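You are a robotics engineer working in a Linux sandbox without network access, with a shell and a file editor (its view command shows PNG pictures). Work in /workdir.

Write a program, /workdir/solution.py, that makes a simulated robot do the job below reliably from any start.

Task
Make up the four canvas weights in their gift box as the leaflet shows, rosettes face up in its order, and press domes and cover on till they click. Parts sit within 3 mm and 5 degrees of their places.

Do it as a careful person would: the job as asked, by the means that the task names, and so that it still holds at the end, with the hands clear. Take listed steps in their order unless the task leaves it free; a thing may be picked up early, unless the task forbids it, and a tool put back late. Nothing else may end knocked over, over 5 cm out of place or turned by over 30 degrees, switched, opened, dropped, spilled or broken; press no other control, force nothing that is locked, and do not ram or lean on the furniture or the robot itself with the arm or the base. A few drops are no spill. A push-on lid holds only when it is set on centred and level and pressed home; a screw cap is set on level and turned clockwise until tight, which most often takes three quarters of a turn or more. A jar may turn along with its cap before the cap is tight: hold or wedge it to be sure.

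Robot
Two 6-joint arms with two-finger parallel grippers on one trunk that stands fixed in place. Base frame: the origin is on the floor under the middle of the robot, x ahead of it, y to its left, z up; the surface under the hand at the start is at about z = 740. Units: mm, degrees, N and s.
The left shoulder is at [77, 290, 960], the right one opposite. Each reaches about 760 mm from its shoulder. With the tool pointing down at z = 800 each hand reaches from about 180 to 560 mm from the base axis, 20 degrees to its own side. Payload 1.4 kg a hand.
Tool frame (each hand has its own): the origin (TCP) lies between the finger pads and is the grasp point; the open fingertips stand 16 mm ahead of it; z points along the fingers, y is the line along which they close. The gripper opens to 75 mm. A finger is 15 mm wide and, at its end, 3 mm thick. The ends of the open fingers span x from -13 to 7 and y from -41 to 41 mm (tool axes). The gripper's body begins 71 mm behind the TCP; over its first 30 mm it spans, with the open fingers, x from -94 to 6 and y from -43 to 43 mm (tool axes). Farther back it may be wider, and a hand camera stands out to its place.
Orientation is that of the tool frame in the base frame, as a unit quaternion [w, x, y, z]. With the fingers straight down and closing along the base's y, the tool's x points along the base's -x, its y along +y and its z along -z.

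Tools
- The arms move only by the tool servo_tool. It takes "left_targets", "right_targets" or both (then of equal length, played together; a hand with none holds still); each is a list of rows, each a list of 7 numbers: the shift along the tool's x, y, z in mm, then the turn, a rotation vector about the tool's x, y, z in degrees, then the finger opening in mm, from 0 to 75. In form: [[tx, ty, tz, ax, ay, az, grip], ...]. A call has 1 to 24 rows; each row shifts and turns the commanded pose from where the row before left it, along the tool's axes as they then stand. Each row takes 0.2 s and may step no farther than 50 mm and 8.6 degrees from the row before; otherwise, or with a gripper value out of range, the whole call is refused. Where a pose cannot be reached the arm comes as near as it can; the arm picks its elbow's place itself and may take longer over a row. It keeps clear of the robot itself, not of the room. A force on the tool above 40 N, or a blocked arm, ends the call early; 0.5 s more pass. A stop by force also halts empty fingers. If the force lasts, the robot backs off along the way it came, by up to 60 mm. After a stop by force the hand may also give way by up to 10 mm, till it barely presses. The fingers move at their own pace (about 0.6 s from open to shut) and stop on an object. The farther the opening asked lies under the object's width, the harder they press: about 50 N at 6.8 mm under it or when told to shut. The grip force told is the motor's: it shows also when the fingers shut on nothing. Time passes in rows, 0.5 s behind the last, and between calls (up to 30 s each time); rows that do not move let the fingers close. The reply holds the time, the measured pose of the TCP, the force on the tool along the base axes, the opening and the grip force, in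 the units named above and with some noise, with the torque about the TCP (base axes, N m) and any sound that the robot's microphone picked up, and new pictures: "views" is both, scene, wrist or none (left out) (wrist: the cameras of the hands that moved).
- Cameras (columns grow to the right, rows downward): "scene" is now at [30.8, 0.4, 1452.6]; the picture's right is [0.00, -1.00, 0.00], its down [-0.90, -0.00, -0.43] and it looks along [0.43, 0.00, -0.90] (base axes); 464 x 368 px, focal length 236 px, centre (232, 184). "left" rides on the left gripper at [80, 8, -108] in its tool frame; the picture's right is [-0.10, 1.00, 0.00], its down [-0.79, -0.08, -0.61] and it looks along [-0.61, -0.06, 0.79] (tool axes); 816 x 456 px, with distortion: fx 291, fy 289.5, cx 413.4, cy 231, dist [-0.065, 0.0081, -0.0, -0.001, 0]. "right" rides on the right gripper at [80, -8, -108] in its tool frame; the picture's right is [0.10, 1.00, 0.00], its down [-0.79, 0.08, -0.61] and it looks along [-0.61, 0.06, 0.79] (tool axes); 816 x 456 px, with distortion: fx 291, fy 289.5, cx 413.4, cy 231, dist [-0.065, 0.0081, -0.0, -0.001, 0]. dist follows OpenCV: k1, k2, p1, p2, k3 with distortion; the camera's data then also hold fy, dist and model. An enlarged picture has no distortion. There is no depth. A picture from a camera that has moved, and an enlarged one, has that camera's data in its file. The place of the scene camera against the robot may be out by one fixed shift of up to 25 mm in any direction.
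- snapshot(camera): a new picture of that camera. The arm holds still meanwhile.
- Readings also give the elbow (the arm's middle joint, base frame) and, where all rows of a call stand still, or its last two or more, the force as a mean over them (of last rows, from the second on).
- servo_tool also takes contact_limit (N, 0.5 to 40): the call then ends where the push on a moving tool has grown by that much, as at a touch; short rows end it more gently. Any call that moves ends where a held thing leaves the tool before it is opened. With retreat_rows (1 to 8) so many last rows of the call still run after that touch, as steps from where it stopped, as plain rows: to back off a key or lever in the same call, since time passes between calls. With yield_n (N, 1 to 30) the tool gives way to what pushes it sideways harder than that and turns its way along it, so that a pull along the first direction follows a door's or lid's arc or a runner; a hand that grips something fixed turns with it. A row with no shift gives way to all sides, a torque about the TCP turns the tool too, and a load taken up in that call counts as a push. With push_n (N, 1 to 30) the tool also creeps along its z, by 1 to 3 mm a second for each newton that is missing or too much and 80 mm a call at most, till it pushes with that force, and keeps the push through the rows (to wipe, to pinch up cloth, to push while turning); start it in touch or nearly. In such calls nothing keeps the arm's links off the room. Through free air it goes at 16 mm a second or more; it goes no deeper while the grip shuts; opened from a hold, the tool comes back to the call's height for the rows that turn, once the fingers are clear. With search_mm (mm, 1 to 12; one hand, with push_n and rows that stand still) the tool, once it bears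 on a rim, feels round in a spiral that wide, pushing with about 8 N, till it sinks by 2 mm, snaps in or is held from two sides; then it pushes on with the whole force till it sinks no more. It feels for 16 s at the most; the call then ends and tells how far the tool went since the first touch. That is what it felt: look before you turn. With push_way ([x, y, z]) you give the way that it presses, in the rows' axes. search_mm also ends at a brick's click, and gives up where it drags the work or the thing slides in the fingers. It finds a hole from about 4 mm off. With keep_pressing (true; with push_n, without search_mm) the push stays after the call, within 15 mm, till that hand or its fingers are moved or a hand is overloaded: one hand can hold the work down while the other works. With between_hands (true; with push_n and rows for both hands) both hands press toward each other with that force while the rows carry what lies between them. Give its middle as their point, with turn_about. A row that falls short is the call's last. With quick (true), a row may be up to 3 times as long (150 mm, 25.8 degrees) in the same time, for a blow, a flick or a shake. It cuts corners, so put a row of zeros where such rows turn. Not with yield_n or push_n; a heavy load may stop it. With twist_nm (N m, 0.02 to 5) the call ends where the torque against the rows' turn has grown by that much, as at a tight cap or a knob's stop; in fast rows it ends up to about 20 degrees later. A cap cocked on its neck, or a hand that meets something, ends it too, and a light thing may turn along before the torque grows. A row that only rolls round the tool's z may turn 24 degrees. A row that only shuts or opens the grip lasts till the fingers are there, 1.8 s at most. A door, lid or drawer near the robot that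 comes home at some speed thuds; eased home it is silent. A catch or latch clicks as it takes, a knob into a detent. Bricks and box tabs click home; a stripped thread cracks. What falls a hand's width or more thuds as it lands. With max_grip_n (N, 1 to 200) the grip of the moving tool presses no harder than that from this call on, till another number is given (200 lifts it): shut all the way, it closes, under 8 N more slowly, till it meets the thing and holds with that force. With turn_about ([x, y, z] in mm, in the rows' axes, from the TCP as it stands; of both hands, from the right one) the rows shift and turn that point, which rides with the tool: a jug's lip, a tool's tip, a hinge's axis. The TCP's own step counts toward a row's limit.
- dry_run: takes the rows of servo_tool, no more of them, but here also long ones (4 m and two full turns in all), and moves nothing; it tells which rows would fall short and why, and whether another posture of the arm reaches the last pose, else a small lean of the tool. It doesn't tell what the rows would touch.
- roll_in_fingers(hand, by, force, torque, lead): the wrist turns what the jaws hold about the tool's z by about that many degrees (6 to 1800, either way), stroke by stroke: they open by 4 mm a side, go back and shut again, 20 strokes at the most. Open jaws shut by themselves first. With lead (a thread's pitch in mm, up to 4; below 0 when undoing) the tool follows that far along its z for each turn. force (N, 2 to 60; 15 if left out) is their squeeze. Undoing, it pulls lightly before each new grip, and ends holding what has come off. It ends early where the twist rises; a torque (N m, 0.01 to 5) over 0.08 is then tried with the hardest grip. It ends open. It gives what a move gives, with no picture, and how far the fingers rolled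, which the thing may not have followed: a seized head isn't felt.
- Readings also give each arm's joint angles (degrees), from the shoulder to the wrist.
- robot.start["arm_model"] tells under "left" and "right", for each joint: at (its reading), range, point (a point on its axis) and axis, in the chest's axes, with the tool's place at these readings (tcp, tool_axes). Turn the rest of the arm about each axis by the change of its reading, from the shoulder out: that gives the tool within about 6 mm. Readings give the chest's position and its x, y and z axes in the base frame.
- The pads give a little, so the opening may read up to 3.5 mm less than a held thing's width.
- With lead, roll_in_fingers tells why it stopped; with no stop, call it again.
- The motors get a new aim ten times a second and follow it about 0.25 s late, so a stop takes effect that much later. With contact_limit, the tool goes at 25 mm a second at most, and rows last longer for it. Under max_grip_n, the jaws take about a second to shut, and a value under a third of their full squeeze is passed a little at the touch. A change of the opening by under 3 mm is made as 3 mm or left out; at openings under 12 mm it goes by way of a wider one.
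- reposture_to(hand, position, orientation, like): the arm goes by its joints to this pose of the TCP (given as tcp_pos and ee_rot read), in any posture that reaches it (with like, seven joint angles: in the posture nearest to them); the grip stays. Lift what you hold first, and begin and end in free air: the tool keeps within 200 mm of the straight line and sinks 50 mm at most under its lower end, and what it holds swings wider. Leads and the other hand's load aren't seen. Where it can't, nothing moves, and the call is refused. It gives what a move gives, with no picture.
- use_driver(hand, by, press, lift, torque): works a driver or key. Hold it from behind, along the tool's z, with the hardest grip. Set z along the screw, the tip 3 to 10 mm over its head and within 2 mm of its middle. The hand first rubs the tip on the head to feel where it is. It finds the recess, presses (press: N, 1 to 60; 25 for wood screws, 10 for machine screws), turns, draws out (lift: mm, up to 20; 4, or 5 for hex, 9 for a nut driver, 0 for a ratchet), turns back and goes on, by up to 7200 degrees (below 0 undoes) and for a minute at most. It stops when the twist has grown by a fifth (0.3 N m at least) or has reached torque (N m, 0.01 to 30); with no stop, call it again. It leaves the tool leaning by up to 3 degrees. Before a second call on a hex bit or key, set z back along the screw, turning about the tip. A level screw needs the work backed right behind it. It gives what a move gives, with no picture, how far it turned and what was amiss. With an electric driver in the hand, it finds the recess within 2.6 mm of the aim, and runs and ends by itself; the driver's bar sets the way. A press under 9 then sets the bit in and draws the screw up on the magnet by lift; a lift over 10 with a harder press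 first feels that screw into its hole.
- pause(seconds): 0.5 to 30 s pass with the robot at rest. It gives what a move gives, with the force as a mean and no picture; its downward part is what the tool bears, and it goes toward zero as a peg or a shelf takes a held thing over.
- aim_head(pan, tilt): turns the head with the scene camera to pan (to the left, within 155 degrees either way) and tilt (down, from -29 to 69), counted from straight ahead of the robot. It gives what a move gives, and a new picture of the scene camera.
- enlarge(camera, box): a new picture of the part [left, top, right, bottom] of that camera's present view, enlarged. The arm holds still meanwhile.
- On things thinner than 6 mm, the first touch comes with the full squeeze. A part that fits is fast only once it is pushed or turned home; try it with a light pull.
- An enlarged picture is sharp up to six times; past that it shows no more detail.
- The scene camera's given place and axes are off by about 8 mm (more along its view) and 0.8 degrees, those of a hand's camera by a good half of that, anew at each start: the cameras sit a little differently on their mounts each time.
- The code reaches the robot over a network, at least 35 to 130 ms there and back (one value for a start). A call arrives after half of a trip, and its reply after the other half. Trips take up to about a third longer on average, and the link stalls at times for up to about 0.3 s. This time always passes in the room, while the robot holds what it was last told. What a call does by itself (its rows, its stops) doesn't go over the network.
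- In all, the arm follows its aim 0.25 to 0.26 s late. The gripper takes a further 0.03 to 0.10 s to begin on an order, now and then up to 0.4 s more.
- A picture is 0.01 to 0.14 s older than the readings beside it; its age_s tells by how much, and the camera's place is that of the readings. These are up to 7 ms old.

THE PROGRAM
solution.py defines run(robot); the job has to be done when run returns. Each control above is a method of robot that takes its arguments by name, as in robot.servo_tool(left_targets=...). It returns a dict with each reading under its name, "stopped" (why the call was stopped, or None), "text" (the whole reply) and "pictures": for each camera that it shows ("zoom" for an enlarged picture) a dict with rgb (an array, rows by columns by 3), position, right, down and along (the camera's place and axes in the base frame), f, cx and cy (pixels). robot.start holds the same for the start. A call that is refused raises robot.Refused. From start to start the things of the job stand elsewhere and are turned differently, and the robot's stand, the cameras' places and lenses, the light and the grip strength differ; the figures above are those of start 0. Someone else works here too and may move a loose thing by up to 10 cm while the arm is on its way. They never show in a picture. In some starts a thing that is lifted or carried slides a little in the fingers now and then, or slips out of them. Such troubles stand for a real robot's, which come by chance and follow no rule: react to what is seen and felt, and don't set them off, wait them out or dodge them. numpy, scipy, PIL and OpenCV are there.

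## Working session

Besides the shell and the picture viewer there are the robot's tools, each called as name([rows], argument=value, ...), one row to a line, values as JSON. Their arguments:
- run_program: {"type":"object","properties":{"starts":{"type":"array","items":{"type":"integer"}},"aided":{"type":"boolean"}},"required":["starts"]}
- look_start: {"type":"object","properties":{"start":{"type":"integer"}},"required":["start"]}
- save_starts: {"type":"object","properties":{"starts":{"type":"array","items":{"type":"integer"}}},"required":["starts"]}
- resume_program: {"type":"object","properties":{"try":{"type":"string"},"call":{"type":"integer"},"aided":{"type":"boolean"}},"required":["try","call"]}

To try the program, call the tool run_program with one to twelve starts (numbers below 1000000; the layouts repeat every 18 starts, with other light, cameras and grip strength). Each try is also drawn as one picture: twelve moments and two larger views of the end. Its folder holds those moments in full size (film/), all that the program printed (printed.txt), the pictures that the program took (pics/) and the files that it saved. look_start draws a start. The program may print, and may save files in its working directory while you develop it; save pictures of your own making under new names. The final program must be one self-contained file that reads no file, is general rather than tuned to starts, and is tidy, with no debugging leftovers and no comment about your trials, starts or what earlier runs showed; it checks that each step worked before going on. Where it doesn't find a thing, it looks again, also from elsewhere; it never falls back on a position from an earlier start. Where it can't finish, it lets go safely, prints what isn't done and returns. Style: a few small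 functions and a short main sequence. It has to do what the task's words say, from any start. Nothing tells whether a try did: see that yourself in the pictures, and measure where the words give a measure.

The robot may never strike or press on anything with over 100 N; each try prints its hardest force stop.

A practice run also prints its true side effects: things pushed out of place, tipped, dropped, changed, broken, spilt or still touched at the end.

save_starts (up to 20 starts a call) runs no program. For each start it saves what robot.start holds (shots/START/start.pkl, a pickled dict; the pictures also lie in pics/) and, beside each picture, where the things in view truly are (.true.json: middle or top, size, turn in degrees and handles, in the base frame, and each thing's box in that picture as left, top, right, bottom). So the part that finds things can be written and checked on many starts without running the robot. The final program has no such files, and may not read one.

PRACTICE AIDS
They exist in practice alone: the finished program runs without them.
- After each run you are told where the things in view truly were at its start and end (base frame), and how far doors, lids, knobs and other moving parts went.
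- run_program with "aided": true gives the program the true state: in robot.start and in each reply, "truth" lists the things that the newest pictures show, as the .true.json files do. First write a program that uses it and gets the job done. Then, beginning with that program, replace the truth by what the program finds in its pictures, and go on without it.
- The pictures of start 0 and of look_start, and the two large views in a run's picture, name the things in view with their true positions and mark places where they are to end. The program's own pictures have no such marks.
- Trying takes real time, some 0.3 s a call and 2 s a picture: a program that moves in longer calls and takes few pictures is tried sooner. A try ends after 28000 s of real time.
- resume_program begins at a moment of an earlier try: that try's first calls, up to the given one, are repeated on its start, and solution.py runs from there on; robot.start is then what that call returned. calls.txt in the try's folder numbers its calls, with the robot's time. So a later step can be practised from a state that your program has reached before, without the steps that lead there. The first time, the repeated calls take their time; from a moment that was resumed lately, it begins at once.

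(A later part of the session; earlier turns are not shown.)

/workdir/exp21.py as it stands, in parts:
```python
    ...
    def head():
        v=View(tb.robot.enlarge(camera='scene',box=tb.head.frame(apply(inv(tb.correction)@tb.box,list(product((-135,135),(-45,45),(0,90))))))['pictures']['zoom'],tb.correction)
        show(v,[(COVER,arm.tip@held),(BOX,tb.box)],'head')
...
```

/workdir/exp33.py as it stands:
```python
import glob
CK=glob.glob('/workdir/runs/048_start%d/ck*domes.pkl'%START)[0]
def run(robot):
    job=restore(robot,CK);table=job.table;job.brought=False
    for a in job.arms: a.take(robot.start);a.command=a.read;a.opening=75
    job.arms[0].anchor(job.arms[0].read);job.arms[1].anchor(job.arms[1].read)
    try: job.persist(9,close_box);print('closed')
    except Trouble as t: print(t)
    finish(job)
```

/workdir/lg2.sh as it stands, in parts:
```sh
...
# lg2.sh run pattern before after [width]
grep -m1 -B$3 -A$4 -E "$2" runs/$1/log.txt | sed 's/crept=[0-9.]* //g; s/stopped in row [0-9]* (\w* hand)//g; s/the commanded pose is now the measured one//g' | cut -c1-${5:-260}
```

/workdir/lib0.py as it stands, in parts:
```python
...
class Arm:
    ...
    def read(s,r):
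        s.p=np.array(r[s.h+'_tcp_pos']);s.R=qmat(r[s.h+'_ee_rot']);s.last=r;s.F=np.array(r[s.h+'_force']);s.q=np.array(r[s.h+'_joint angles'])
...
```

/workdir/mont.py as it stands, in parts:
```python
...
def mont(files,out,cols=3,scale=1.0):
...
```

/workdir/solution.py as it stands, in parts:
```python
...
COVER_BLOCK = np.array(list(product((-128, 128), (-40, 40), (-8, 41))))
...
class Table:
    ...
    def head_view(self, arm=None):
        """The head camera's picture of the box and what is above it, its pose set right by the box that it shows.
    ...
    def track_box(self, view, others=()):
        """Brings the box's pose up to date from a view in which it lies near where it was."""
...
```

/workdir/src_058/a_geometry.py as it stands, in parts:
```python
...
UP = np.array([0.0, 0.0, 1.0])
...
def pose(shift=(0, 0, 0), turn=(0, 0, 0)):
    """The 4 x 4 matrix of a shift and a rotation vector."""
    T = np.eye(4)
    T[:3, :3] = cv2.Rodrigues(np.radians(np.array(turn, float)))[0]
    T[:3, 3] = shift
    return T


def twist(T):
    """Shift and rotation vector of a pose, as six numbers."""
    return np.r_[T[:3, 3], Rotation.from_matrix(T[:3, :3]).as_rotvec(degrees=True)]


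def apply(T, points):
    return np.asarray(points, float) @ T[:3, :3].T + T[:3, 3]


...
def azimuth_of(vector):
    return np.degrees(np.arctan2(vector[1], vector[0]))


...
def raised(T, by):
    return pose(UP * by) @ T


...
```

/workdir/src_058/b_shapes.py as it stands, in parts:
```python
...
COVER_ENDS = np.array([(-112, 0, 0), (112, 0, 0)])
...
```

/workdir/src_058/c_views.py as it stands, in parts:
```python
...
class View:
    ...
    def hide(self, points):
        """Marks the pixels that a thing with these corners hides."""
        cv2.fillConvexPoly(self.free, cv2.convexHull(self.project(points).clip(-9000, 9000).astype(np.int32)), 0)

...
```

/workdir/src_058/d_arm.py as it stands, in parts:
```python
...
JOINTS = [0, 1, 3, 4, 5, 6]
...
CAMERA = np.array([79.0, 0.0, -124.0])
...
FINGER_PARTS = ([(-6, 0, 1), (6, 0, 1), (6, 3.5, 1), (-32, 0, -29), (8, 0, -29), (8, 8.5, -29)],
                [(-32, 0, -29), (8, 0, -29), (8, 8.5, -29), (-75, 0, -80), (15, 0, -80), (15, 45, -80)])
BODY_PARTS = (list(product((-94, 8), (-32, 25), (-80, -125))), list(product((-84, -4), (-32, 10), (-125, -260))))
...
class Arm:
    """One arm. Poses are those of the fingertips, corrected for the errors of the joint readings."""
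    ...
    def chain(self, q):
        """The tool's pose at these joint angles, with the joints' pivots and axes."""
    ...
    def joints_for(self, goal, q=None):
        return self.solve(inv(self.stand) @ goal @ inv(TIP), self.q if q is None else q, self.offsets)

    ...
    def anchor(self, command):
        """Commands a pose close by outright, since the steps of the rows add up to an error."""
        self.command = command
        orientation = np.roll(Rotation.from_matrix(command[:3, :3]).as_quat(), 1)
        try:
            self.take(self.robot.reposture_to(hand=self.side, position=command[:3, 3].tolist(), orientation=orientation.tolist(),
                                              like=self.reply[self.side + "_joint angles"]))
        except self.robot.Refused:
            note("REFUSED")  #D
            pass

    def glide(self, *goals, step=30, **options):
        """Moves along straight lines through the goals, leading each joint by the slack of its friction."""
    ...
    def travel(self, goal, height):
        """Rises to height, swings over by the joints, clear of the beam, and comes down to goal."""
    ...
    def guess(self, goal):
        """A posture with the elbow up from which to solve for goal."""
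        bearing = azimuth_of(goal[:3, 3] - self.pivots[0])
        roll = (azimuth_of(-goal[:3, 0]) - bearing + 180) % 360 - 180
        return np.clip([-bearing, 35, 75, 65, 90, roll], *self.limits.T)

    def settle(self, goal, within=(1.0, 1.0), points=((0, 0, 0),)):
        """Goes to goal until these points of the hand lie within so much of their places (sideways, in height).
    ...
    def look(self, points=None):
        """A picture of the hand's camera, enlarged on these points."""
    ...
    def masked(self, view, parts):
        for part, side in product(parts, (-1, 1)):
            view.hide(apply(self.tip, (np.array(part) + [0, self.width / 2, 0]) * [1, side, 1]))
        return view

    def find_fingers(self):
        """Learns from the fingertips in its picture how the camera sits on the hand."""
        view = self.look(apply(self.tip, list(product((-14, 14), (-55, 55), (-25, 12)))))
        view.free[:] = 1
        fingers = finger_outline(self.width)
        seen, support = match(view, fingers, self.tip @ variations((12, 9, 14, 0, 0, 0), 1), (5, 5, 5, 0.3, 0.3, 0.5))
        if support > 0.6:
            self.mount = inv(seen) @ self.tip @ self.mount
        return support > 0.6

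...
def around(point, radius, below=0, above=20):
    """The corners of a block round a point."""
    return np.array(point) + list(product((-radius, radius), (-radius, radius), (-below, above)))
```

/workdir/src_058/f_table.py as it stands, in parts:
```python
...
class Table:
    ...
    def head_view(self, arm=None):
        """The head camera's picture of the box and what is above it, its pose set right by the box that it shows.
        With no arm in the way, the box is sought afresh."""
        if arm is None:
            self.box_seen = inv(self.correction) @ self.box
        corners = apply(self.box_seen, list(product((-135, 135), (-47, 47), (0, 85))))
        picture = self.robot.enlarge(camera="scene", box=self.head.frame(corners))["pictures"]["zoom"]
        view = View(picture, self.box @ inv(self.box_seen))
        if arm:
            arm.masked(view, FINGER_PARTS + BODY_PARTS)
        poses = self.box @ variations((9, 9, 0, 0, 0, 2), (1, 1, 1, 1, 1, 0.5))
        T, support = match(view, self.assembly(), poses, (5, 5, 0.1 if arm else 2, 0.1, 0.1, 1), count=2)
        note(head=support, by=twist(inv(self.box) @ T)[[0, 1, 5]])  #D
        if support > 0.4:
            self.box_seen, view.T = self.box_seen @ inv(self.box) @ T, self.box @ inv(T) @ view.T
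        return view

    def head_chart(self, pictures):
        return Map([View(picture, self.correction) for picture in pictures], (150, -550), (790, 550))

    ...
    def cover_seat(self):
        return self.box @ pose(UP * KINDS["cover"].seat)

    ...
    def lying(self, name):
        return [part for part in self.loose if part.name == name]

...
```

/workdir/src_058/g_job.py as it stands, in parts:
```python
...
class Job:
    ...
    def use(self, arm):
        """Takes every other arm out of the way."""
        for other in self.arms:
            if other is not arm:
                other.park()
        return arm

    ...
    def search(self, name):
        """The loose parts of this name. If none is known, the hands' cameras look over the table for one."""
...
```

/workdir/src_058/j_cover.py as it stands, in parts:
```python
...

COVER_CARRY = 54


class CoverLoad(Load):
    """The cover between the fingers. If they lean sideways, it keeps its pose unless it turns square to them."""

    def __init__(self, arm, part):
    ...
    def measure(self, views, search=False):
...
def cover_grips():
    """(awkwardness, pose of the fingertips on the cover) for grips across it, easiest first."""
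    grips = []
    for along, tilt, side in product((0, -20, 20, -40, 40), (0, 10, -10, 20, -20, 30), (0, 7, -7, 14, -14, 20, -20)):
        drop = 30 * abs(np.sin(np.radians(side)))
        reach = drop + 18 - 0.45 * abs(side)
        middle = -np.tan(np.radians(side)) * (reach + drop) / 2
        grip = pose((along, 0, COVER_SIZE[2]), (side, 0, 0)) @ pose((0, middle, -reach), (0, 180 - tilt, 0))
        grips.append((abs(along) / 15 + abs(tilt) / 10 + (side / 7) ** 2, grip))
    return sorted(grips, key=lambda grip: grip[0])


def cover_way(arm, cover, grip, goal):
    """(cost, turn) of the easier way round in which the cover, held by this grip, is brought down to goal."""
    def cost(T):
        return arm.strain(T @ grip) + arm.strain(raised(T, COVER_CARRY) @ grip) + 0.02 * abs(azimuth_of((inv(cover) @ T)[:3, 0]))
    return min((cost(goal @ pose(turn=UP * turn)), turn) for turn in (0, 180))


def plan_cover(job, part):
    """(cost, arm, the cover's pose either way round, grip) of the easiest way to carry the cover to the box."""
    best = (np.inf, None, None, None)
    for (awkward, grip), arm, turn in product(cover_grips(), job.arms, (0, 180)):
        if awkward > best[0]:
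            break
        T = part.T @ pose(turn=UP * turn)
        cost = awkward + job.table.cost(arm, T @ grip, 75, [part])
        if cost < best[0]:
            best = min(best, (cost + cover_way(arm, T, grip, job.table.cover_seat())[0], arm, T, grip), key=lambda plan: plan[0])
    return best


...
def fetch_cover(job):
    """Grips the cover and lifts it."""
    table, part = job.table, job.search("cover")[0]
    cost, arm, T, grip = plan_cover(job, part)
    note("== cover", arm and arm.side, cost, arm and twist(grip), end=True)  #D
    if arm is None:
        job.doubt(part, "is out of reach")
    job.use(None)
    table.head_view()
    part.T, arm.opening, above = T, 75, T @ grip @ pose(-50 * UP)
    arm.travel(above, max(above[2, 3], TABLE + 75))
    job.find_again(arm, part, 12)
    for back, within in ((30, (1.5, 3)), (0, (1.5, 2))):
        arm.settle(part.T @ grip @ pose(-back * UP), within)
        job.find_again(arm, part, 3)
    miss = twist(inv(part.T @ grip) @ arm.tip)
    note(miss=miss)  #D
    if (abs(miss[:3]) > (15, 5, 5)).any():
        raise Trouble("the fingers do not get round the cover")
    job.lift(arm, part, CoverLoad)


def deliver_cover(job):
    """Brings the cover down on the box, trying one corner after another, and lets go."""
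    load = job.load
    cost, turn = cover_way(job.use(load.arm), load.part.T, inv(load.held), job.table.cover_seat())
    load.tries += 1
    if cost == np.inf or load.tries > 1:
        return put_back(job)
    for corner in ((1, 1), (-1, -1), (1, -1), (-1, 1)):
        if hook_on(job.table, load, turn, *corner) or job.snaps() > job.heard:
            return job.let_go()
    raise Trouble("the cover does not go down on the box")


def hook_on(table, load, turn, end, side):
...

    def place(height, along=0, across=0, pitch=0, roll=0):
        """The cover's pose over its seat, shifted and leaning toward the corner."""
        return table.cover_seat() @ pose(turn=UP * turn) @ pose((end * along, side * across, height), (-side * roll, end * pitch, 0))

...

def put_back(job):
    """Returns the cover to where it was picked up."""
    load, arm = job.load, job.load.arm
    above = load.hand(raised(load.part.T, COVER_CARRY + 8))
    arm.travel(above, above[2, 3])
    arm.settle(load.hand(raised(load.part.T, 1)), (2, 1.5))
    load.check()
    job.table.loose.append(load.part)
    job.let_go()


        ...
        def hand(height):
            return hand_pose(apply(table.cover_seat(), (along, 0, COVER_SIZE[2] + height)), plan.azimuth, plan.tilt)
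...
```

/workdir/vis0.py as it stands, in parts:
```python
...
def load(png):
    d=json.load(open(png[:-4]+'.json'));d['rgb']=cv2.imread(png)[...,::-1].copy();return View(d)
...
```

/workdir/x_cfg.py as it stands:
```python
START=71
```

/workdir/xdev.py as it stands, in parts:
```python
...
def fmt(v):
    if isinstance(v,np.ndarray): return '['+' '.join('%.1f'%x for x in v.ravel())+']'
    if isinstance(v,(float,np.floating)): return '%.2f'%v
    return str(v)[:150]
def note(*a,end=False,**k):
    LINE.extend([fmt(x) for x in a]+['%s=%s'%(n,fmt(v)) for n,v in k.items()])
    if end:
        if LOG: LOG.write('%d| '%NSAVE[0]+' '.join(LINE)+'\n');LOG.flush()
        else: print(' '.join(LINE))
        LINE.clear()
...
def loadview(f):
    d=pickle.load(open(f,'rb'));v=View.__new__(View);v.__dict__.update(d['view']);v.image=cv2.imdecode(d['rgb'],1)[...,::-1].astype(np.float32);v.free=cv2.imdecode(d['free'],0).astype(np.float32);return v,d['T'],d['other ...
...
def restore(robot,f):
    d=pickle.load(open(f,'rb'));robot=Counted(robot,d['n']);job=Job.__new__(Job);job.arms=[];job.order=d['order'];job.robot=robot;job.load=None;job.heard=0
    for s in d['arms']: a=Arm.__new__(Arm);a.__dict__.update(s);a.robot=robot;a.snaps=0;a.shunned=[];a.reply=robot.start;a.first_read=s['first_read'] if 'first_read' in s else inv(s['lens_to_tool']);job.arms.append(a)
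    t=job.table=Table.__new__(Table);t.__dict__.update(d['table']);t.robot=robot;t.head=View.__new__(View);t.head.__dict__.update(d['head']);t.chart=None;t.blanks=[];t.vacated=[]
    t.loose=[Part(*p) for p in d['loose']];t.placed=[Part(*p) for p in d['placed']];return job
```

View /tmp/m.jpg

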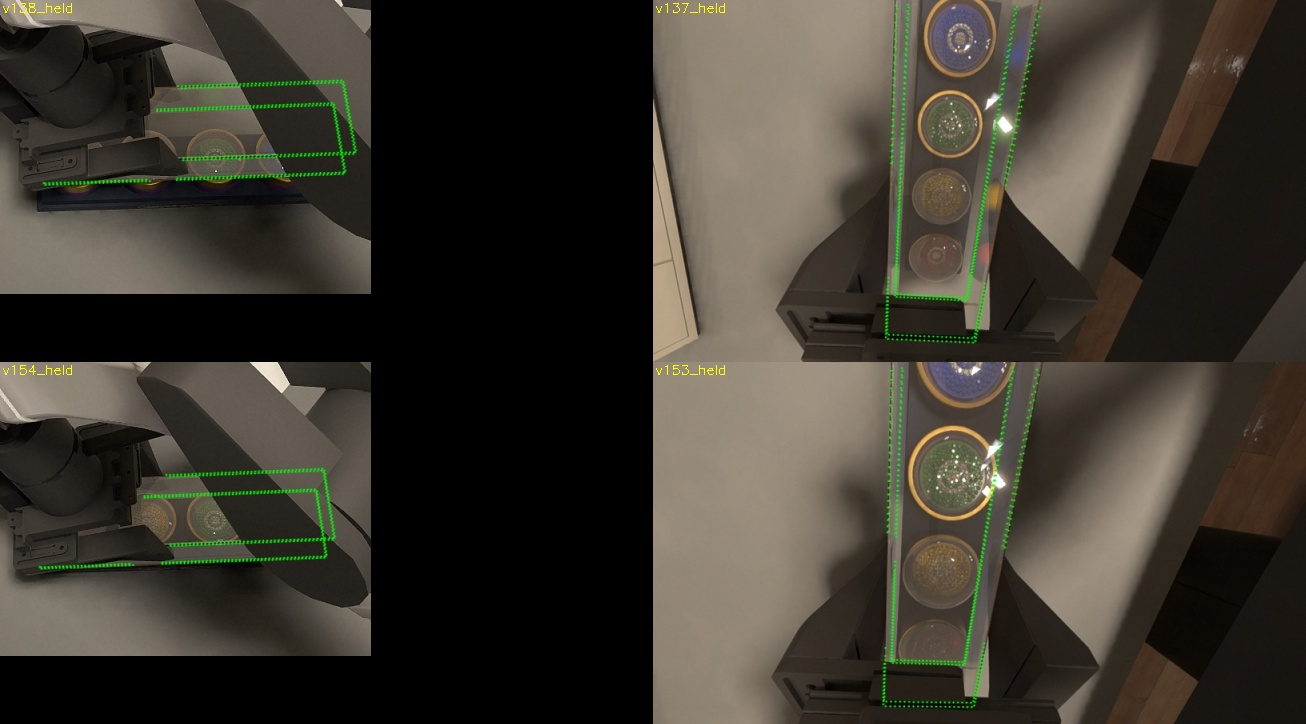

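```bash
cd /workdir && python3 - <<'EOF'
def sub(f,a,b):
    s=open(f).read();assert s.count(a)==1,(f,a,s.count(a));open(f,'w').write(s.replace(a,b))
sub('src/j_cover.py','''        grips.append((abs(along) / 15 + abs(tilt) / 10 + (side / 7) ** 2, grip))
''','''        sight = apply(inv(grip), COVER_ENDS[1]) - CAMERA
        far_end_hidden = sight[2] < -0.6 * sight[0]
        grips.append((abs(along) / 15 + abs(tilt) / 10 + (side / 7) ** 2 + 6 * far_end_hidden, grip))
''')
sub('src/j_cover.py','''    cost, arm, T, grip = plan_cover(job, part)
    note("== cover", arm and arm.side, cost, arm and twist(grip), end=True)  #D''','''    _, arm, T, grip = plan_cover(job, part)
    note("== cover", arm and arm.side, _, arm and twist(grip), end=True)  #D''')
EOF
python3 - <<'EOF'
from dv import *
for along in (-40,-20,0,20,40):
    print(along,[(t,round(float(-(s:=apply(inv(pose((along,0,40.9))@pose((0,0,-18),(0,180-t,0))),COVER_ENDS[1])-CAMERA)[2]/s[0]),2)) for t in (-20,-10,0,10)])
EOF
grep -h '#D$' src/*.py | grep -vE '^\s*(note|show|if extra)' ; ls runs/058_start85/ck*; sed -i 's#048_start#058_start#' exp33.py; echo "START=85" > x_cfg.py; ./build.sh xdev.py x_cfg.py exp33.py
```

```text
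-40 [(-20, 0.41), (-10, 0.52), (0, 0.64), (10, 0.77)]
-20 [(-20, 0.48), (-10, 0.58), (0, 0.7), (10, 0.83)]
0 [(-20, 0.56), (-10, 0.66), (0, 0.77), (10, 0.9)]
20 [(-20, 0.66), (-10, 0.75), (0, 0.86), (10, 0.98)]
40 [(-20, 0.78), (-10, 0.87), (0, 0.97), (10, 1.09)]
        before = self.tip  #D
    robot = Counted(robot)  #D
        checkpoint(job, "ready")  #D
            checkpoint(job, stages[0])  #D
runs/058_start85/ck0066_ready.pkl
runs/058_start85/ck0209_shells.pkl
runs/058_start85/ck0509_slugs.pkl
runs/058_start85/ck0659_discs.pkl
runs/058_start85/ck0965_domes.pkl
```

resume_program(try="058_start85", call=965)

```text
start 85: the program ran to its end; ended at 1614 s after 149 calls; force stops 0; side effects: none; picture: runs/059_start85/film.png
truly, at the start (base frame, mm): gift box base middle [340.0, -67.0, 748.0], turned -88.0 degrees; weight shell middle [211.0, 152.0, 750.0], turned -82.0 degrees; steel slug middle [341.0, 183.0, 746.0], turned 94.0 degrees; rosette disc middle [377.0, -317.0, 757.0], turned -75.0 degrees; weight shell middle [363.0, 106.0, 750.0], turned 97.0 degrees; steel slug middle [531.0, 96.0, 746.0], turned -117.0 degrees; rosette disc middle [292.0, -267.0, 757.0], turned -75.0 degrees; weight shell middle [288.0, 104.0, 750.0], turned -18.0 degrees; steel slug middle [449.0, 217.0, 746.0], turned 141.0 degrees; rosette disc middle [359.0, -249.0, 757.0], turned -75.0 degrees; weight shell middle [248.0, 6.0, 750.0], turned 146.0 degrees; steel slug middle [435.0, 100.0, 746.0], turned 50.0 degrees; rosette disc middle [310.0, -335.0, 757.0], turned -75.0 degrees; gold-rimmed dome middle [246.0, -86.0, 749.0], turned 156.0 degrees; gold-rimmed dome middle [523.0, -277.0, 749.0], turned 71.0 degrees; gold-rimmed dome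 middle [204.0, -270.0, 749.0], turned -125.0 degrees
truly, at the end (base frame, mm): gift box base middle [340.0, -68.0, 748.0], turned -88.0 degrees; weight shell middle [337.0, 15.0, 760.0], turned -81.0 degrees; steel slug middle [339.0, -41.0, 760.0], turned 67.0 degrees; rosette disc middle [337.0, 15.0, 769.0], turned -21.0 degrees; weight shell middle [339.0, -41.0, 760.0], turned 78.0 degrees; steel slug middle [343.0, -153.0, 760.0], turned -167.0 degrees; rosette disc middle [339.0, -41.0, 769.0], turned 7.0 degrees; weight shell middle [341.0, -97.0, 760.0], turned -29.0 degrees; steel slug middle [337.0, 15.0, 760.0], turned 104.0 degrees; rosette disc middle [341.0, -96.0, 769.0], turned -34.0 degrees; weight shell middle [342.0, -153.0, 760.0], turned -121.0 degrees; steel slug middle [340.0, -97.0, 760.0], turned 130.0 degrees; rosette disc middle [342.0, -153.0, 769.0], turned -5.0 degrees; gold-rimmed dome middle [337.0, 15.0, 775.0], turned 178.0 degrees; gold-rimmed dome middle [341.0, -97.0, 775.0], turned -132.0 degrees; gold-rimmed dome middle [339.0, -41.0, 775.0], turned 172.0 degrees
closed
```

```bash
cd /workdir && sed 's/crept=[0-9.]* //g; s/held=\[[^]]*\] //; s/moved=\[[^]]*\] //; s/by=\[[^]]*\] //' runs/059_start85/log.txt | grep -vE "^[0-9]+\| sup=" | cut -c1-150 | head -40
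```

```text
0| == cover right 4.89 [20.0 0.0 22.9 -0.0 -160.0 -0.0]
0| head=0.89 sup=0.75
3| miss=[-2.2 -1.1 -0.4 0.0 0.0 -0.1] w=59.30
5| box=0.67 head=0.58 sup=0.49 rel 46 [10.7 0.7 47.6 -1.0 0.2 0.4] [0.6 2.2 -1.2]
7| box=0.65 head=0.64 sup=0.50 rel 46 [-0.0 -0.3 47.3 0.5 -0.8 0.5] [-0.4 -1.4 -1.2]
9| box=0.70 head=0.52 sup=0.42 rel 28 [-2.6 -0.8 24.9 -3.1 -3.3 -0.3] [-0.2 -1.0 0.9]
11| box=0.65 head=0.51 sup=0.44 rel 28 [-0.6 0.1 27.3 -1.9 -3.2 -0.1] [-1.7 -2.1 -0.2]
13| box=0.63 head=0.20 sup=0.41 rel 17 [6.4 2.9 9.7 -3.9 3.6 -0.2] [0.8 0.1 -0.7]
15| box=0.62 head=0.29 sup=0.41 rel 17 [4.5 3.9 10.5 -2.8 0.6 0.0] [0.8 1.2 -2.1]
17| box=0.67 head=0.26 sup=0.43 rel 17 [4.9 -0.4 19.6 -4.1 2.4 0.1] [-0.2 -1.6 -0.4]
19| box=0.69 head=0.28 sup=0.42 rel 17 [5.1 -0.3 19.5 -4.1 2.5 0.1] [-0.2 -1.6 -0.4]
21| box=0.60 head=0.23 sup=0.41 rel 12 [5.4 2.9 9.5 -3.8 1.6 -0.1] [-0.1 0.3 -1.0]
23| box=0.61 head=0.28 sup=0.40 rel 11 [1.1 -2.6 4.8 -4.0 -0.6 -0.1] [-0.3 0.7 -0.3]
25| box=0.58 head=0.28 sup=0.41 rel 0 [7.6 -1.2 -4.6 0.3 0.4 -0.3] [0.2 4.8 3.2]
25| box=0.67 RES [0.1 -0.6 2.1 1.8 0.2 -0.0] 0.48 0.40 RES [5.3 1.5 10.5 0.1 -1.5 -0.6] 0.70 0.70 RES [7.7 2.6 8.4 0.2 -0.3 0.1] 0.74 0.73
26| == cover right 1.58 [0.0 0.0 22.9 0.0 180.0 0.0]
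26| head=0.79 sup=0.79
29| miss=[0.2 1.2 1.2 0.2 0.0 0.2] w=59.30
31| box=0.66 head=0.78 sup=0.71 rel 46 [-1.4 0.8 45.4 -1.0 -0.9 -0.2] [0.8 0.9 -1.4]
33| box=0.66 head=0.76 sup=0.68 rel 28 [1.5 -1.4 29.0 -2.8 1.6 0.0] [-1.5 -0.8 -1.0]
35| box=0.60 head=0.75 sup=0.70 rel 28 [1.0 0.3 28.6 -2.4 1.6 0.1] [0.7 0.1 -0.8]
37| box=0.63 head=0.73 sup=0.67 rel 17 [3.0 0.8 16.6 -3.6 2.8 -0.1] [-0.9 -1.4 -0.3]
39| box=0.56 head=0.67 sup=0.64 rel 12 [2.9 1.0 10.6 -4.1 2.3 -0.2] [-0.1 -1.2 -1.8]
41| box=0.57 head=0.74 sup=0.65 rel 11 [0.1 -0.1 11.1 -3.5 2.0 0.4] [-1.0 -0.1 -0.9]
43| box=0.63 head=0.64 sup=0.62 rel 0 [-0.2 -0.5 2.9 -1.1 0.1 -0.0] [-0.9 1.9 3.4]
43| box=0.59 RES [-0.3 0.4 2.2 2.0 -0.2 -0.0] 0.75 0.91
44| heard=snap [-2.8 -1.9 -1.3]
```

```bash
cd /workdir && python3 - <<'EOF'
def sub(f,a,b):
    s=open(f).read();assert s.count(a)==1,(f,a,s.count(a));open(f,'w').write(s.replace(a,b))
s=open('src/d_arm.py').read()
if 'def hide_in' not in s:
    sub('src/d_arm.py','''    def find_fingers(self):
''','''    def hide_in(self, view):
        """Marks what the hand and the arm's links hide in a view from outside."""
        self.masked(view, FINGER_PARTS + BODY_PARTS)
        joints = apply(self.stand, self.chain(self.q + self.offsets)[1])
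        for ends in zip(joints[1:], joints[2:]):
            view.hide(np.vstack([around(end, 36, 36, 36) for end in ends]))

    def find_fingers(self):
''')
    sub('src/f_table.py',"            arm.masked(view, FINGER_PARTS + BODY_PARTS)\n","            arm.hide_in(view)\n")
EOF
python3 - <<'EOF'
from dv import *
import re
ims=[]
for run,ck,side,ks in (('059_start85','058_start85',1,(5,13,23,37)),('056_start72','048_start72',0,(11,)),('057_start71','048_start71',0,(24,))):
    d=pickle.load(open(glob.glob('runs/%s/ck*domes.pkl'%ck)[0],'rb'));a=Arm.__new__(Arm);a.__dict__.update(d['arms'][side])
    for k in ks:
        L=[l for l in open('runs/%s/trace.txt'%run) if int(l.split()[1][1:])<k and l.split()[2]=='lr'[side]][-1]
        a.q=np.array(eval(re.search(r'q(\[.*?\])',L).group(1)))[JOINTS];a.width=59
        v,T,_=loadview('runs/%s/v%03d_held.pkl'%(run,k));a.hide_in(v)
        im=v.image[...,::-1]*1.3;im[...,2]+=70*(1-v.free);ims.append(np.ascontiguousarray(im.clip(0,255).astype(np.uint8)))
mont(ims,'/tmp/m.jpg',3,0.9)
EOF
```

```text
(no output)
```

View /tmp/m.jpg

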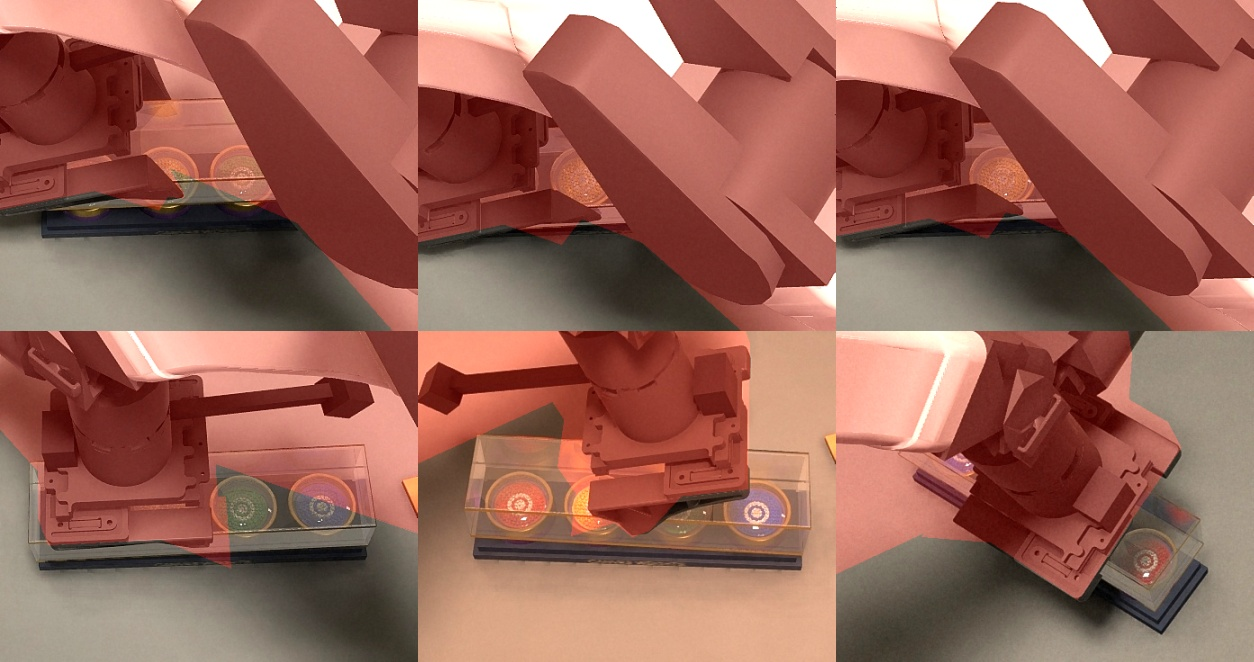

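```bash
cd /workdir && python3 - <<'EOF'
from dv import *
import re
for run,ck,side,ks in (('059_start85','058_start85',1,(5,13,23,37)),('058_start85','058_start85',1,(138,154,209)),('056_start72','048_start72',0,(11,)),('057_start71','048_start71',0,(24,))):
    d=pickle.load(open(glob.glob('runs/%s/ck*domes.pkl'%ck)[0],'rb'));a=Arm.__new__(Arm);a.__dict__.update(d['arms'][side])
    eye=d['head']['T'][:3,3];box=d['table']['box'][:3,3];u=(box-eye)/norm(box-eye)
    for k in ks:
        L=[l for l in open('runs/%s/trace.txt'%run) if int(l.split()[1][1:])<k and l.split()[2]=='lr'[side]][-1]
        q=np.array(eval(re.search(r'q(\[.*?\])',L).group(1)))[JOINTS]
        print(run,k,[int(norm(np.cross(p-eye,u))) for p in a.chain(q)[1][2:4]],q)
EOF
cp src_058/d_arm.py src/d_arm.py; cp src_058/f_table.py src/f_table.py; diff -rq src src_058
```

```text
059_start85 5 [94, 168] [ 54.7  49.1  73.8  67.2  99.9 -35.6]
059_start85 13 [66, 173] [ 57.3  57.6  69.7  68.3 105.2 -30.6]
059_start85 23 [71, 169] [ 56.   56.9  71.6  65.8 105.1 -32. ]
059_start85 37 [148, 111] [ 49.6  34.  101.7  39.5  91.9 -41.6]
058_start85 138 [108, 154] [ 53.1  45.5  81.   62.7 100.6 -37.1]
058_start85 154 [90, 152] [ 53.6  52.   80.1  57.8  99.4 -36.8]
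058_start85 209 [88, 143] [ 57.1  48.9  82.9  57.  106.1 -31.6]
056_start72 11 [173, 136] [ 39.3  38.5  93.3  38.5  71.9 -49.3]
057_start71 24 [182, 88] [ 32.   25.  115.2  28.7  92.7 -90. ]
Files src/j_cover.py and src_058/j_cover.py differ
```

```bash
cd /workdir && python3 - <<'EOF'
def sub(f,a,b):
    s=open(f).read();assert s.count(a)==1,(f,a,s.count(a));open(f,'w').write(s.replace(a,b))
f='src/j_cover.py'
s=open(f).read()
a=s.index("def cover_way(");b=s.index("def plan_cover(")
s=s[:a]+'''def cover_way(table, arm, cover, grip):
    """(cost, turn) of the easier way round in which the cover, held by this grip, is brought down on the box."""
    def cost(T):
        swing = abs(azimuth_of((inv(cover) @ T)[:3, 0]))
        strain = arm.strain(T @ grip) + arm.strain(raised(T, COVER_CARRY) @ grip) + 0.02 * swing
        return strain if strain == np.inf else strain + 0.1 * table.elbow_in_sight(arm, T @ grip)
    return min((cost(table.cover_seat() @ pose(turn=UP * turn)), turn) for turn in (0, 180))


'''+s[b:]
open(f,'w').write(s)
sub(f,"cover_way(arm, T, grip, job.table.cover_seat())[0]","cover_way(job.table, arm, T, grip)[0]")
sub(f,"cover_way(job.use(load.arm), load.part.T, inv(load.held), job.table.cover_seat())","cover_way(job.table, job.use(load.arm), load.part.T, inv(load.held))")
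sub('src/f_table.py','''    def head_chart(self''','''    def elbow_in_sight(self, arm, goal):
        """How far the elbow of an arm at goal juts into the head camera's view of the box."""
        elbow, eye = arm.chain(arm.joints_for(goal, arm.guess(goal))[0])[1][2], self.head.T[:3, 3]
        sight = self.box[:3, 3] - eye
        return max(0, 140 - norm(np.cross(elbow - eye, sight)) / norm(sight))

    def head_chart(self''')
EOF
cat > m_cplan.py <<'EOF'
from dv import *
from multiprocessing import Pool
class R: start=None;Refused=Exception
def one(f):
    job=restore(R,f);p=job.table.lying('cover')
    if not p: return f[9:16]+' none'
    t=time.time();c,arm,T,g=plan_cover(job,p[0])
    old=[l for l in open(f[:17]+'log.txt') if '== cover' in l][0].split('== cover')[1].strip()
    return '%s %s %.1f %s %.0fs | was %s'%(f[9:16],arm and arm.side,c,arm and fmt(twist(g)),time.time()-t,old)
print('\n'.join(Pool(4).map(one,sorted(glob.glob('runs/058_*/ck*domes.pkl'))+[glob.glob('runs/048_start%d/ck*domes.pkl'%s)[0] for s in (71,72,74,75,76)])))
EOF
python3 m_cplan.py; ./build.sh xdev.py x_cfg.py exp33.py
```

```text
start77 left 6.2 [0.0 1.4 21.7 0.0 178.7 21.9] 6s | was left 6.19 [0.0 1.4 21.7 0.0 178.7 21.9]
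start78 left 4.6 [0.0 0.9 22.4 1.7 159.7 9.8] 5s | was left 4.60 [0.0 0.9 22.4 1.7 159.7 9.8]
start79 left 7.5 [0.0 -0.9 22.4 -0.9 -169.7 10.4] 9s | was left 7.34 [0.0 -0.9 22.4 -1.7 -159.7 9.8]
start80 left 3.1 [0.0 0.0 22.9 0.0 180.0 0.0] 1s | was left 3.13 [0.0 0.0 22.9 0.0 180.0 0.0]
start81 left 3.9 [0.0 0.9 22.4 0.9 169.7 10.4] 3s | was left 3.74 [0.0 0.9 22.4 0.0 179.7 11.0]
start82 left 3.2 [0.0 0.9 22.4 0.9 169.7 10.4] 2s | was left 3.21 [0.0 0.9 22.4 0.9 169.7 10.4]
start83 right 3.5 [0.0 -0.9 22.4 -0.9 169.7 -10.4] 3s | was right 3.49 [0.0 -0.9 22.4 -0.9 169.7 -10.4]
start84 left 7.7 [0.0 1.4 21.7 3.4 158.9 19.5] 9s | was left 7.73 [0.0 1.4 21.7 3.4 158.9 19.5]
start85 right 5.2 [0.0 0.0 22.9 0.0 180.0 0.0] 8s | was right 3.61 [0.0 0.0 22.9 -0.0 -160.0 -0.0]
start86 left 5.8 [0.0 0.9 22.4 1.7 159.7 9.8] 6s | was left 5.82 [0.0 0.9 22.4 1.7 159.7 9.8]
start87 left 5.2 [0.0 0.9 22.4 1.7 159.7 9.8] 5s | was left 5.23 [0.0 0.9 22.4 1.7 159.7 9.8]
start88 left 1.5 [0.0 0.0 22.9 0.0 180.0 0.0] 0s | was left 1.46 [0.0 0.0 22.9 0.0 180.0 0.0]
start71 left 7.1 [0.0 -1.4 21.7 -0.0 178.7 -21.9] 7s | was left 7.06 [0.0 -1.4 21.7 -0.0 178.7 -21.9]
start72 left 4.2 [0.0 0.0 22.9 0.0 160.0 0.0] 3s | was left 4.18 [0.0 0.0 22.9 0.0 160.0 0.0]
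start74 right 7.2 [0.0 -0.9 22.4 -2.5 149.8 -9.2] 8s | was right 7.20 [0.0 -0.9 22.4 -2.5 149.8 -9.2]
start75 left 5.6 [0.0 0.9 22.4 1.7 159.7 9.8] 3s | was left 5.59 [0.0 0.9 22.4 1.7 159.7 9.8]
start76 left 8.1 [0.0 -0.9 22.4 -0.0 179.7 -11.0] 6s | was left 8.07 [0.0 -0.9 22.4 -0.0 179.7 -11.0]
```

resume_program(try="058_start85", call=965)

```text
start 85: the program ran to its end; ended at 1475 s after 69 calls; force stops 0; side effects: none; picture: runs/060_start85/film.png
truly, at the start (base frame, mm): gift box base middle [340.0, -67.0, 748.0], turned -88.0 degrees; weight shell middle [211.0, 152.0, 750.0], turned -82.0 degrees; steel slug middle [341.0, 183.0, 746.0], turned 94.0 degrees; rosette disc middle [377.0, -317.0, 757.0], turned -75.0 degrees; weight shell middle [363.0, 106.0, 750.0], turned 97.0 degrees; steel slug middle [531.0, 96.0, 746.0], turned -117.0 degrees; rosette disc middle [292.0, -267.0, 757.0], turned -75.0 degrees; weight shell middle [288.0, 104.0, 750.0], turned -18.0 degrees; steel slug middle [449.0, 217.0, 746.0], turned 141.0 degrees; rosette disc middle [359.0, -249.0, 757.0], turned -75.0 degrees; weight shell middle [248.0, 6.0, 750.0], turned 146.0 degrees; steel slug middle [435.0, 100.0, 746.0], turned 50.0 degrees; rosette disc middle [310.0, -335.0, 757.0], turned -75.0 degrees; gold-rimmed dome middle [246.0, -86.0, 749.0], turned 156.0 degrees; gold-rimmed dome middle [523.0, -277.0, 749.0], turned 71.0 degrees; gold-rimmed dome middle [204.0, -270.0, 749.0], turned -125.0 degrees
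truly, at the end (base frame, mm): gift box base middle [340.0, -67.0, 748.0], turned -88.0 degrees; weight shell middle [337.0, 18.0, 760.0], turned -81.0 degrees; rosette disc middle [336.0, 18.0, 769.0], turned -21.0 degrees; weight shell middle [339.0, -39.0, 760.0], turned 78.0 degrees; rosette disc middle [338.0, -39.0, 769.0], turned 7.0 degrees; weight shell middle [340.0, -95.0, 760.0], turned -29.0 degrees; rosette disc middle [340.0, -95.0, 769.0], turned -34.0 degrees; weight shell middle [342.0, -151.0, 760.0], turned -121.0 degrees; rosette disc middle [341.0, -152.0, 769.0], turned -4.0 degrees; gold-rimmed dome middle [337.0, 18.0, 775.0], turned 178.0 degrees; gold-rimmed dome middle [340.0, -95.0, 775.0], turned -132.0 degrees; gold-rimmed dome middle [339.0, -39.0, 775.0], turned 172.0 degrees; gold-rimmed dome middle [342.0, -151.0, 775.0], turned -156.0 degrees; box cover middle [340.0, -67.0, 769.0], turned -88.0 degrees; peg board middle [334.0, -292.0, 747.0], turned -75.0 degrees
closed
```

```bash
cd /workdir && sed 's/crept=[0-9.]* //g; s/held=\[[^]]*\] //; s/moved=\[[^]]*\] //; s/by=\[[^]]*\] //' runs/060_start85/log.txt | grep -vE "^[0-9]+\| sup=" | cut -c1-130 | head -30
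```

```text
0| == cover right 5.23 [0.0 0.0 22.9 0.0 180.0 0.0]
0| head=0.89 sup=0.75
3| miss=[-0.3 -0.2 -1.0 0.0 0.0 0.0] w=59.30
5| box=0.64 head=0.75 sup=0.77 rel 46 [0.2 1.9 46.1 -0.5 -0.8 0.2] [0.5 1.7 -1.7]
7| box=0.61 head=0.74 sup=0.72 rel 28 [1.2 -0.4 28.3 -2.1 1.4 -0.2] [-0.8 -0.7 -0.7]
9| box=0.59 head=0.72 sup=0.71 rel 17 [3.1 2.2 17.3 -3.7 2.9 0.1] [0.6 -0.2 -0.5]
11| box=0.57 head=0.71 sup=0.65 rel 12 [3.1 2.1 11.8 -3.8 2.8 -0.3] [0.3 0.0 0.4]
13| box=0.60 head=0.73 sup=0.70 rel 11 [0.8 -0.2 10.5 -4.1 2.0 0.9] [0.9 1.2 -0.9]
15| box=0.66 head=0.66 sup=0.63 rel 0 [0.3 -0.7 2.3 -1.3 0.2 0.1] [-0.4 2.9 2.6]
15| box=0.59 RES [-0.5 0.2 2.4 1.4 -0.7 -0.2] 0.73 0.90
16| 8 11.70 11 13.60 14 15.90 heard=snap 17 19.70 [-3.7 -3.7 -4.2]
```

```bash
cd /workdir && python3 - <<'EOF'
def sub(f,a,b):
    s=open(f).read()
    if b in s and a not in s: return
    assert s.count(a)==1,(f,a,s.count(a));open(f,'w').write(s.replace(a,b))
f='src/j_cover.py'
s=open(f).read()
if 'OVER_DOMES' not in s:
    sub(f,"COVER_CARRY = 54\n","""COVER_CARRY = 54
# The cover's way down: its height over the seat; then its shift along and across and its pitch and roll toward the leading corner.
ABOVE, OVER_DOMES, OVER_RIM = (46, 0, 0, 0, 0), (28, 0, 0, 1, 2), (17, 2.5, 1.7, 2.5, 3.5)
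HOOKED, SNUG, SEATED = (12, 2.5, 1.7, 2.5, 3.5), (11, -2.5, -1.5, 2.5, 3.5), (0, 0, 0, 0, 0)
SWING_DOWN = ((6, -2.5, -0.7, 2.5, 0), (0, -2.5, 0, 2.5, 0), (-3, -1, 0, 0, 0))
""")
    s=open(f).read()
    a=s.index("    def place(height, along=0");b=s.index("def put_back(job):")
    s=s[:a]+'''    def place(stage):
        height, along, across, pitch, roll = stage
        return table.cover_seat() @ pose(turn=UP * turn) @ pose((end * along, side * across, height), (-side * roll, end * pitch, 0))

    def miss(stage):
        """How far the cover's ends are seen to be from where they should be."""
        view = arm.look(apply(load.T, COVER_BLOCK))
        table.track_box(view)
        load.measure([view, table.head_view(arm)], search=stage == ABOVE)
        note("rel", stage[0], twist(inv(place(SEATED)) @ load.T), arm.force, end=True)  #D
        return apply(load.T, COVER_ENDS) - apply(place(stage), COVER_ENDS)

    def move(stage, within=1):
        arm.settle(load.hand(place(stage)), (within, within), apply(load.held, COVER_ENDS))
        return miss(stage)

    def centre(stage, within):
        for attempt in range(1, 5):
            off = move(stage, within)
            if norm(off[:, :2], axis=1).max() < within + 0.4 * attempt:
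                break
        return norm(off[:, :2], axis=1).max() < 4 and off[:, 2].mean() < 5
    above = load.hand(raised(place(SEATED), COVER_CARRY))
    arm.travel(above, above[2, 3])
    if not (centre(ABOVE, 2) and centre(OVER_DOMES, 1.5) and centre(OVER_RIM, 1)):
        return False
    move(HOOKED)
    move(SNUG)
    arm.glide(*(load.hand(place(stage)) for stage in SWING_DOWN), step=2)
    return miss(SEATED)[:, 2].max() < 6


'''+s[b:]
    open(f,'w').write(s)
sub('src/d_arm.py','''        """Commands a pose close by outright, since the steps of the rows add up to an error."""''','''        """Commands a pose close by outright, since the steps of the rows add up to an error. A refusal does no harm."""''')
EOF
./build.sh final; wc -l solution.py; python3 -m pyflakes solution.py 2>&1 | head; python3 - <<'EOF'
import ast,re
src=open('/workdir/solution.py').read();t=ast.parse(src)
words=re.findall(r'[A-Za-z_]\w*',src)
from collections import Counter
c=Counter(words)
defs=[n.name for n in ast.walk(t) if isinstance(n,(ast.FunctionDef,ast.ClassDef))]+[x.id for n in t.body if isinstance(n,ast.Assign) for x in ast.walk(n.targets[0]) if isinstance(x,ast.Name)]
print('unused',[d for d in defs if c[d]<2])
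for f in ast.walk(t):
    if isinstance(f,ast.FunctionDef):
        st={x.id for x in ast.walk(f) if isinstance(x,ast.Name) and isinstance(x.ctx,ast.Store)}|{a.arg for a in f.args.args}
        ld={x.id for x in ast.walk(f) if isinstance(x,ast.Name) and isinstance(x.ctx,ast.Load)}
        if st-ld-{'_','self'}: print(f.name,st-ld-{'_','self'})
print('longest',sorted(((f.end_lineno-f.lineno+1,f.name) for f in ast.walk(t) if isinstance(f,ast.FunctionDef)),reverse=True)[:6], max(map(len,src.splitlines())))
print([w for w in ('note','show','Counted','checkpoint','extra','open','pickle','truth') if re.search(r'\b%s\('%w,src)])
EOF
grep -n "#" solution.py | cut -c1-150; grep -n "print(" solution.py | cut -c1-120; grep -n "\.play\b\|kind\.play\|\.support\|\.overhang" solution.py | wc -l
```

```text
1654 solution.py
python3.13: No module named pyflakes
unused ['run']
longest [(35, 'confirm'), (34, 'hook_on'), (26, 'deliver'), (24, 'pick'), (24, 'confirm_cover'), (23, 'set_down')] 141
[]
24:# ---------------------------------------------------------------- poses
83:# ---------------------------------------------------------------- shapes
169:# ---------------------------------------------------------------- pictures
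171:# Ranges of hue (degrees), saturation and brightness (the table's is 1).
339:# ---------------------------------------------------------------- arms
440:    # ---- moving
563:    # ---- seeing
623:# ---------------------------------------------------------------- finding things
725:# ---------------------------------------------------------------- what lies on the table
727:# grip, leeway: height of the fingertips above the foot and how far it may be out; seat: height of the foot in the box;
728:# rim: how far above its seat the foot meets the part below it; floor: where the fingertips would meet that part;
729:# play: how far off centre it may be let go; proud, lean: how far it may seem to stand up and lean when it is in;
730:# least: lowest score that counts as a find.
945:# ---------------------------------------------------------------- getting ready
1166:# ---------------------------------------------------------------- holding and pressing
1263:# ---------------------------------------------------------------- shells, slugs, discs and domes
1432:# ---------------------------------------------------------------- the cover
1435:# The cover's way down: its height over the seat; then its shift along and across and its pitch and roll toward the leading corner.
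1629:# ---------------------------------------------------------------- the job
1639:            print("While clearing the hands:", trouble)
1651:        print("The box is made up and closed.")
1653:        print(f"Not done: {', '.join(stages)} ({trouble}).")
7
```

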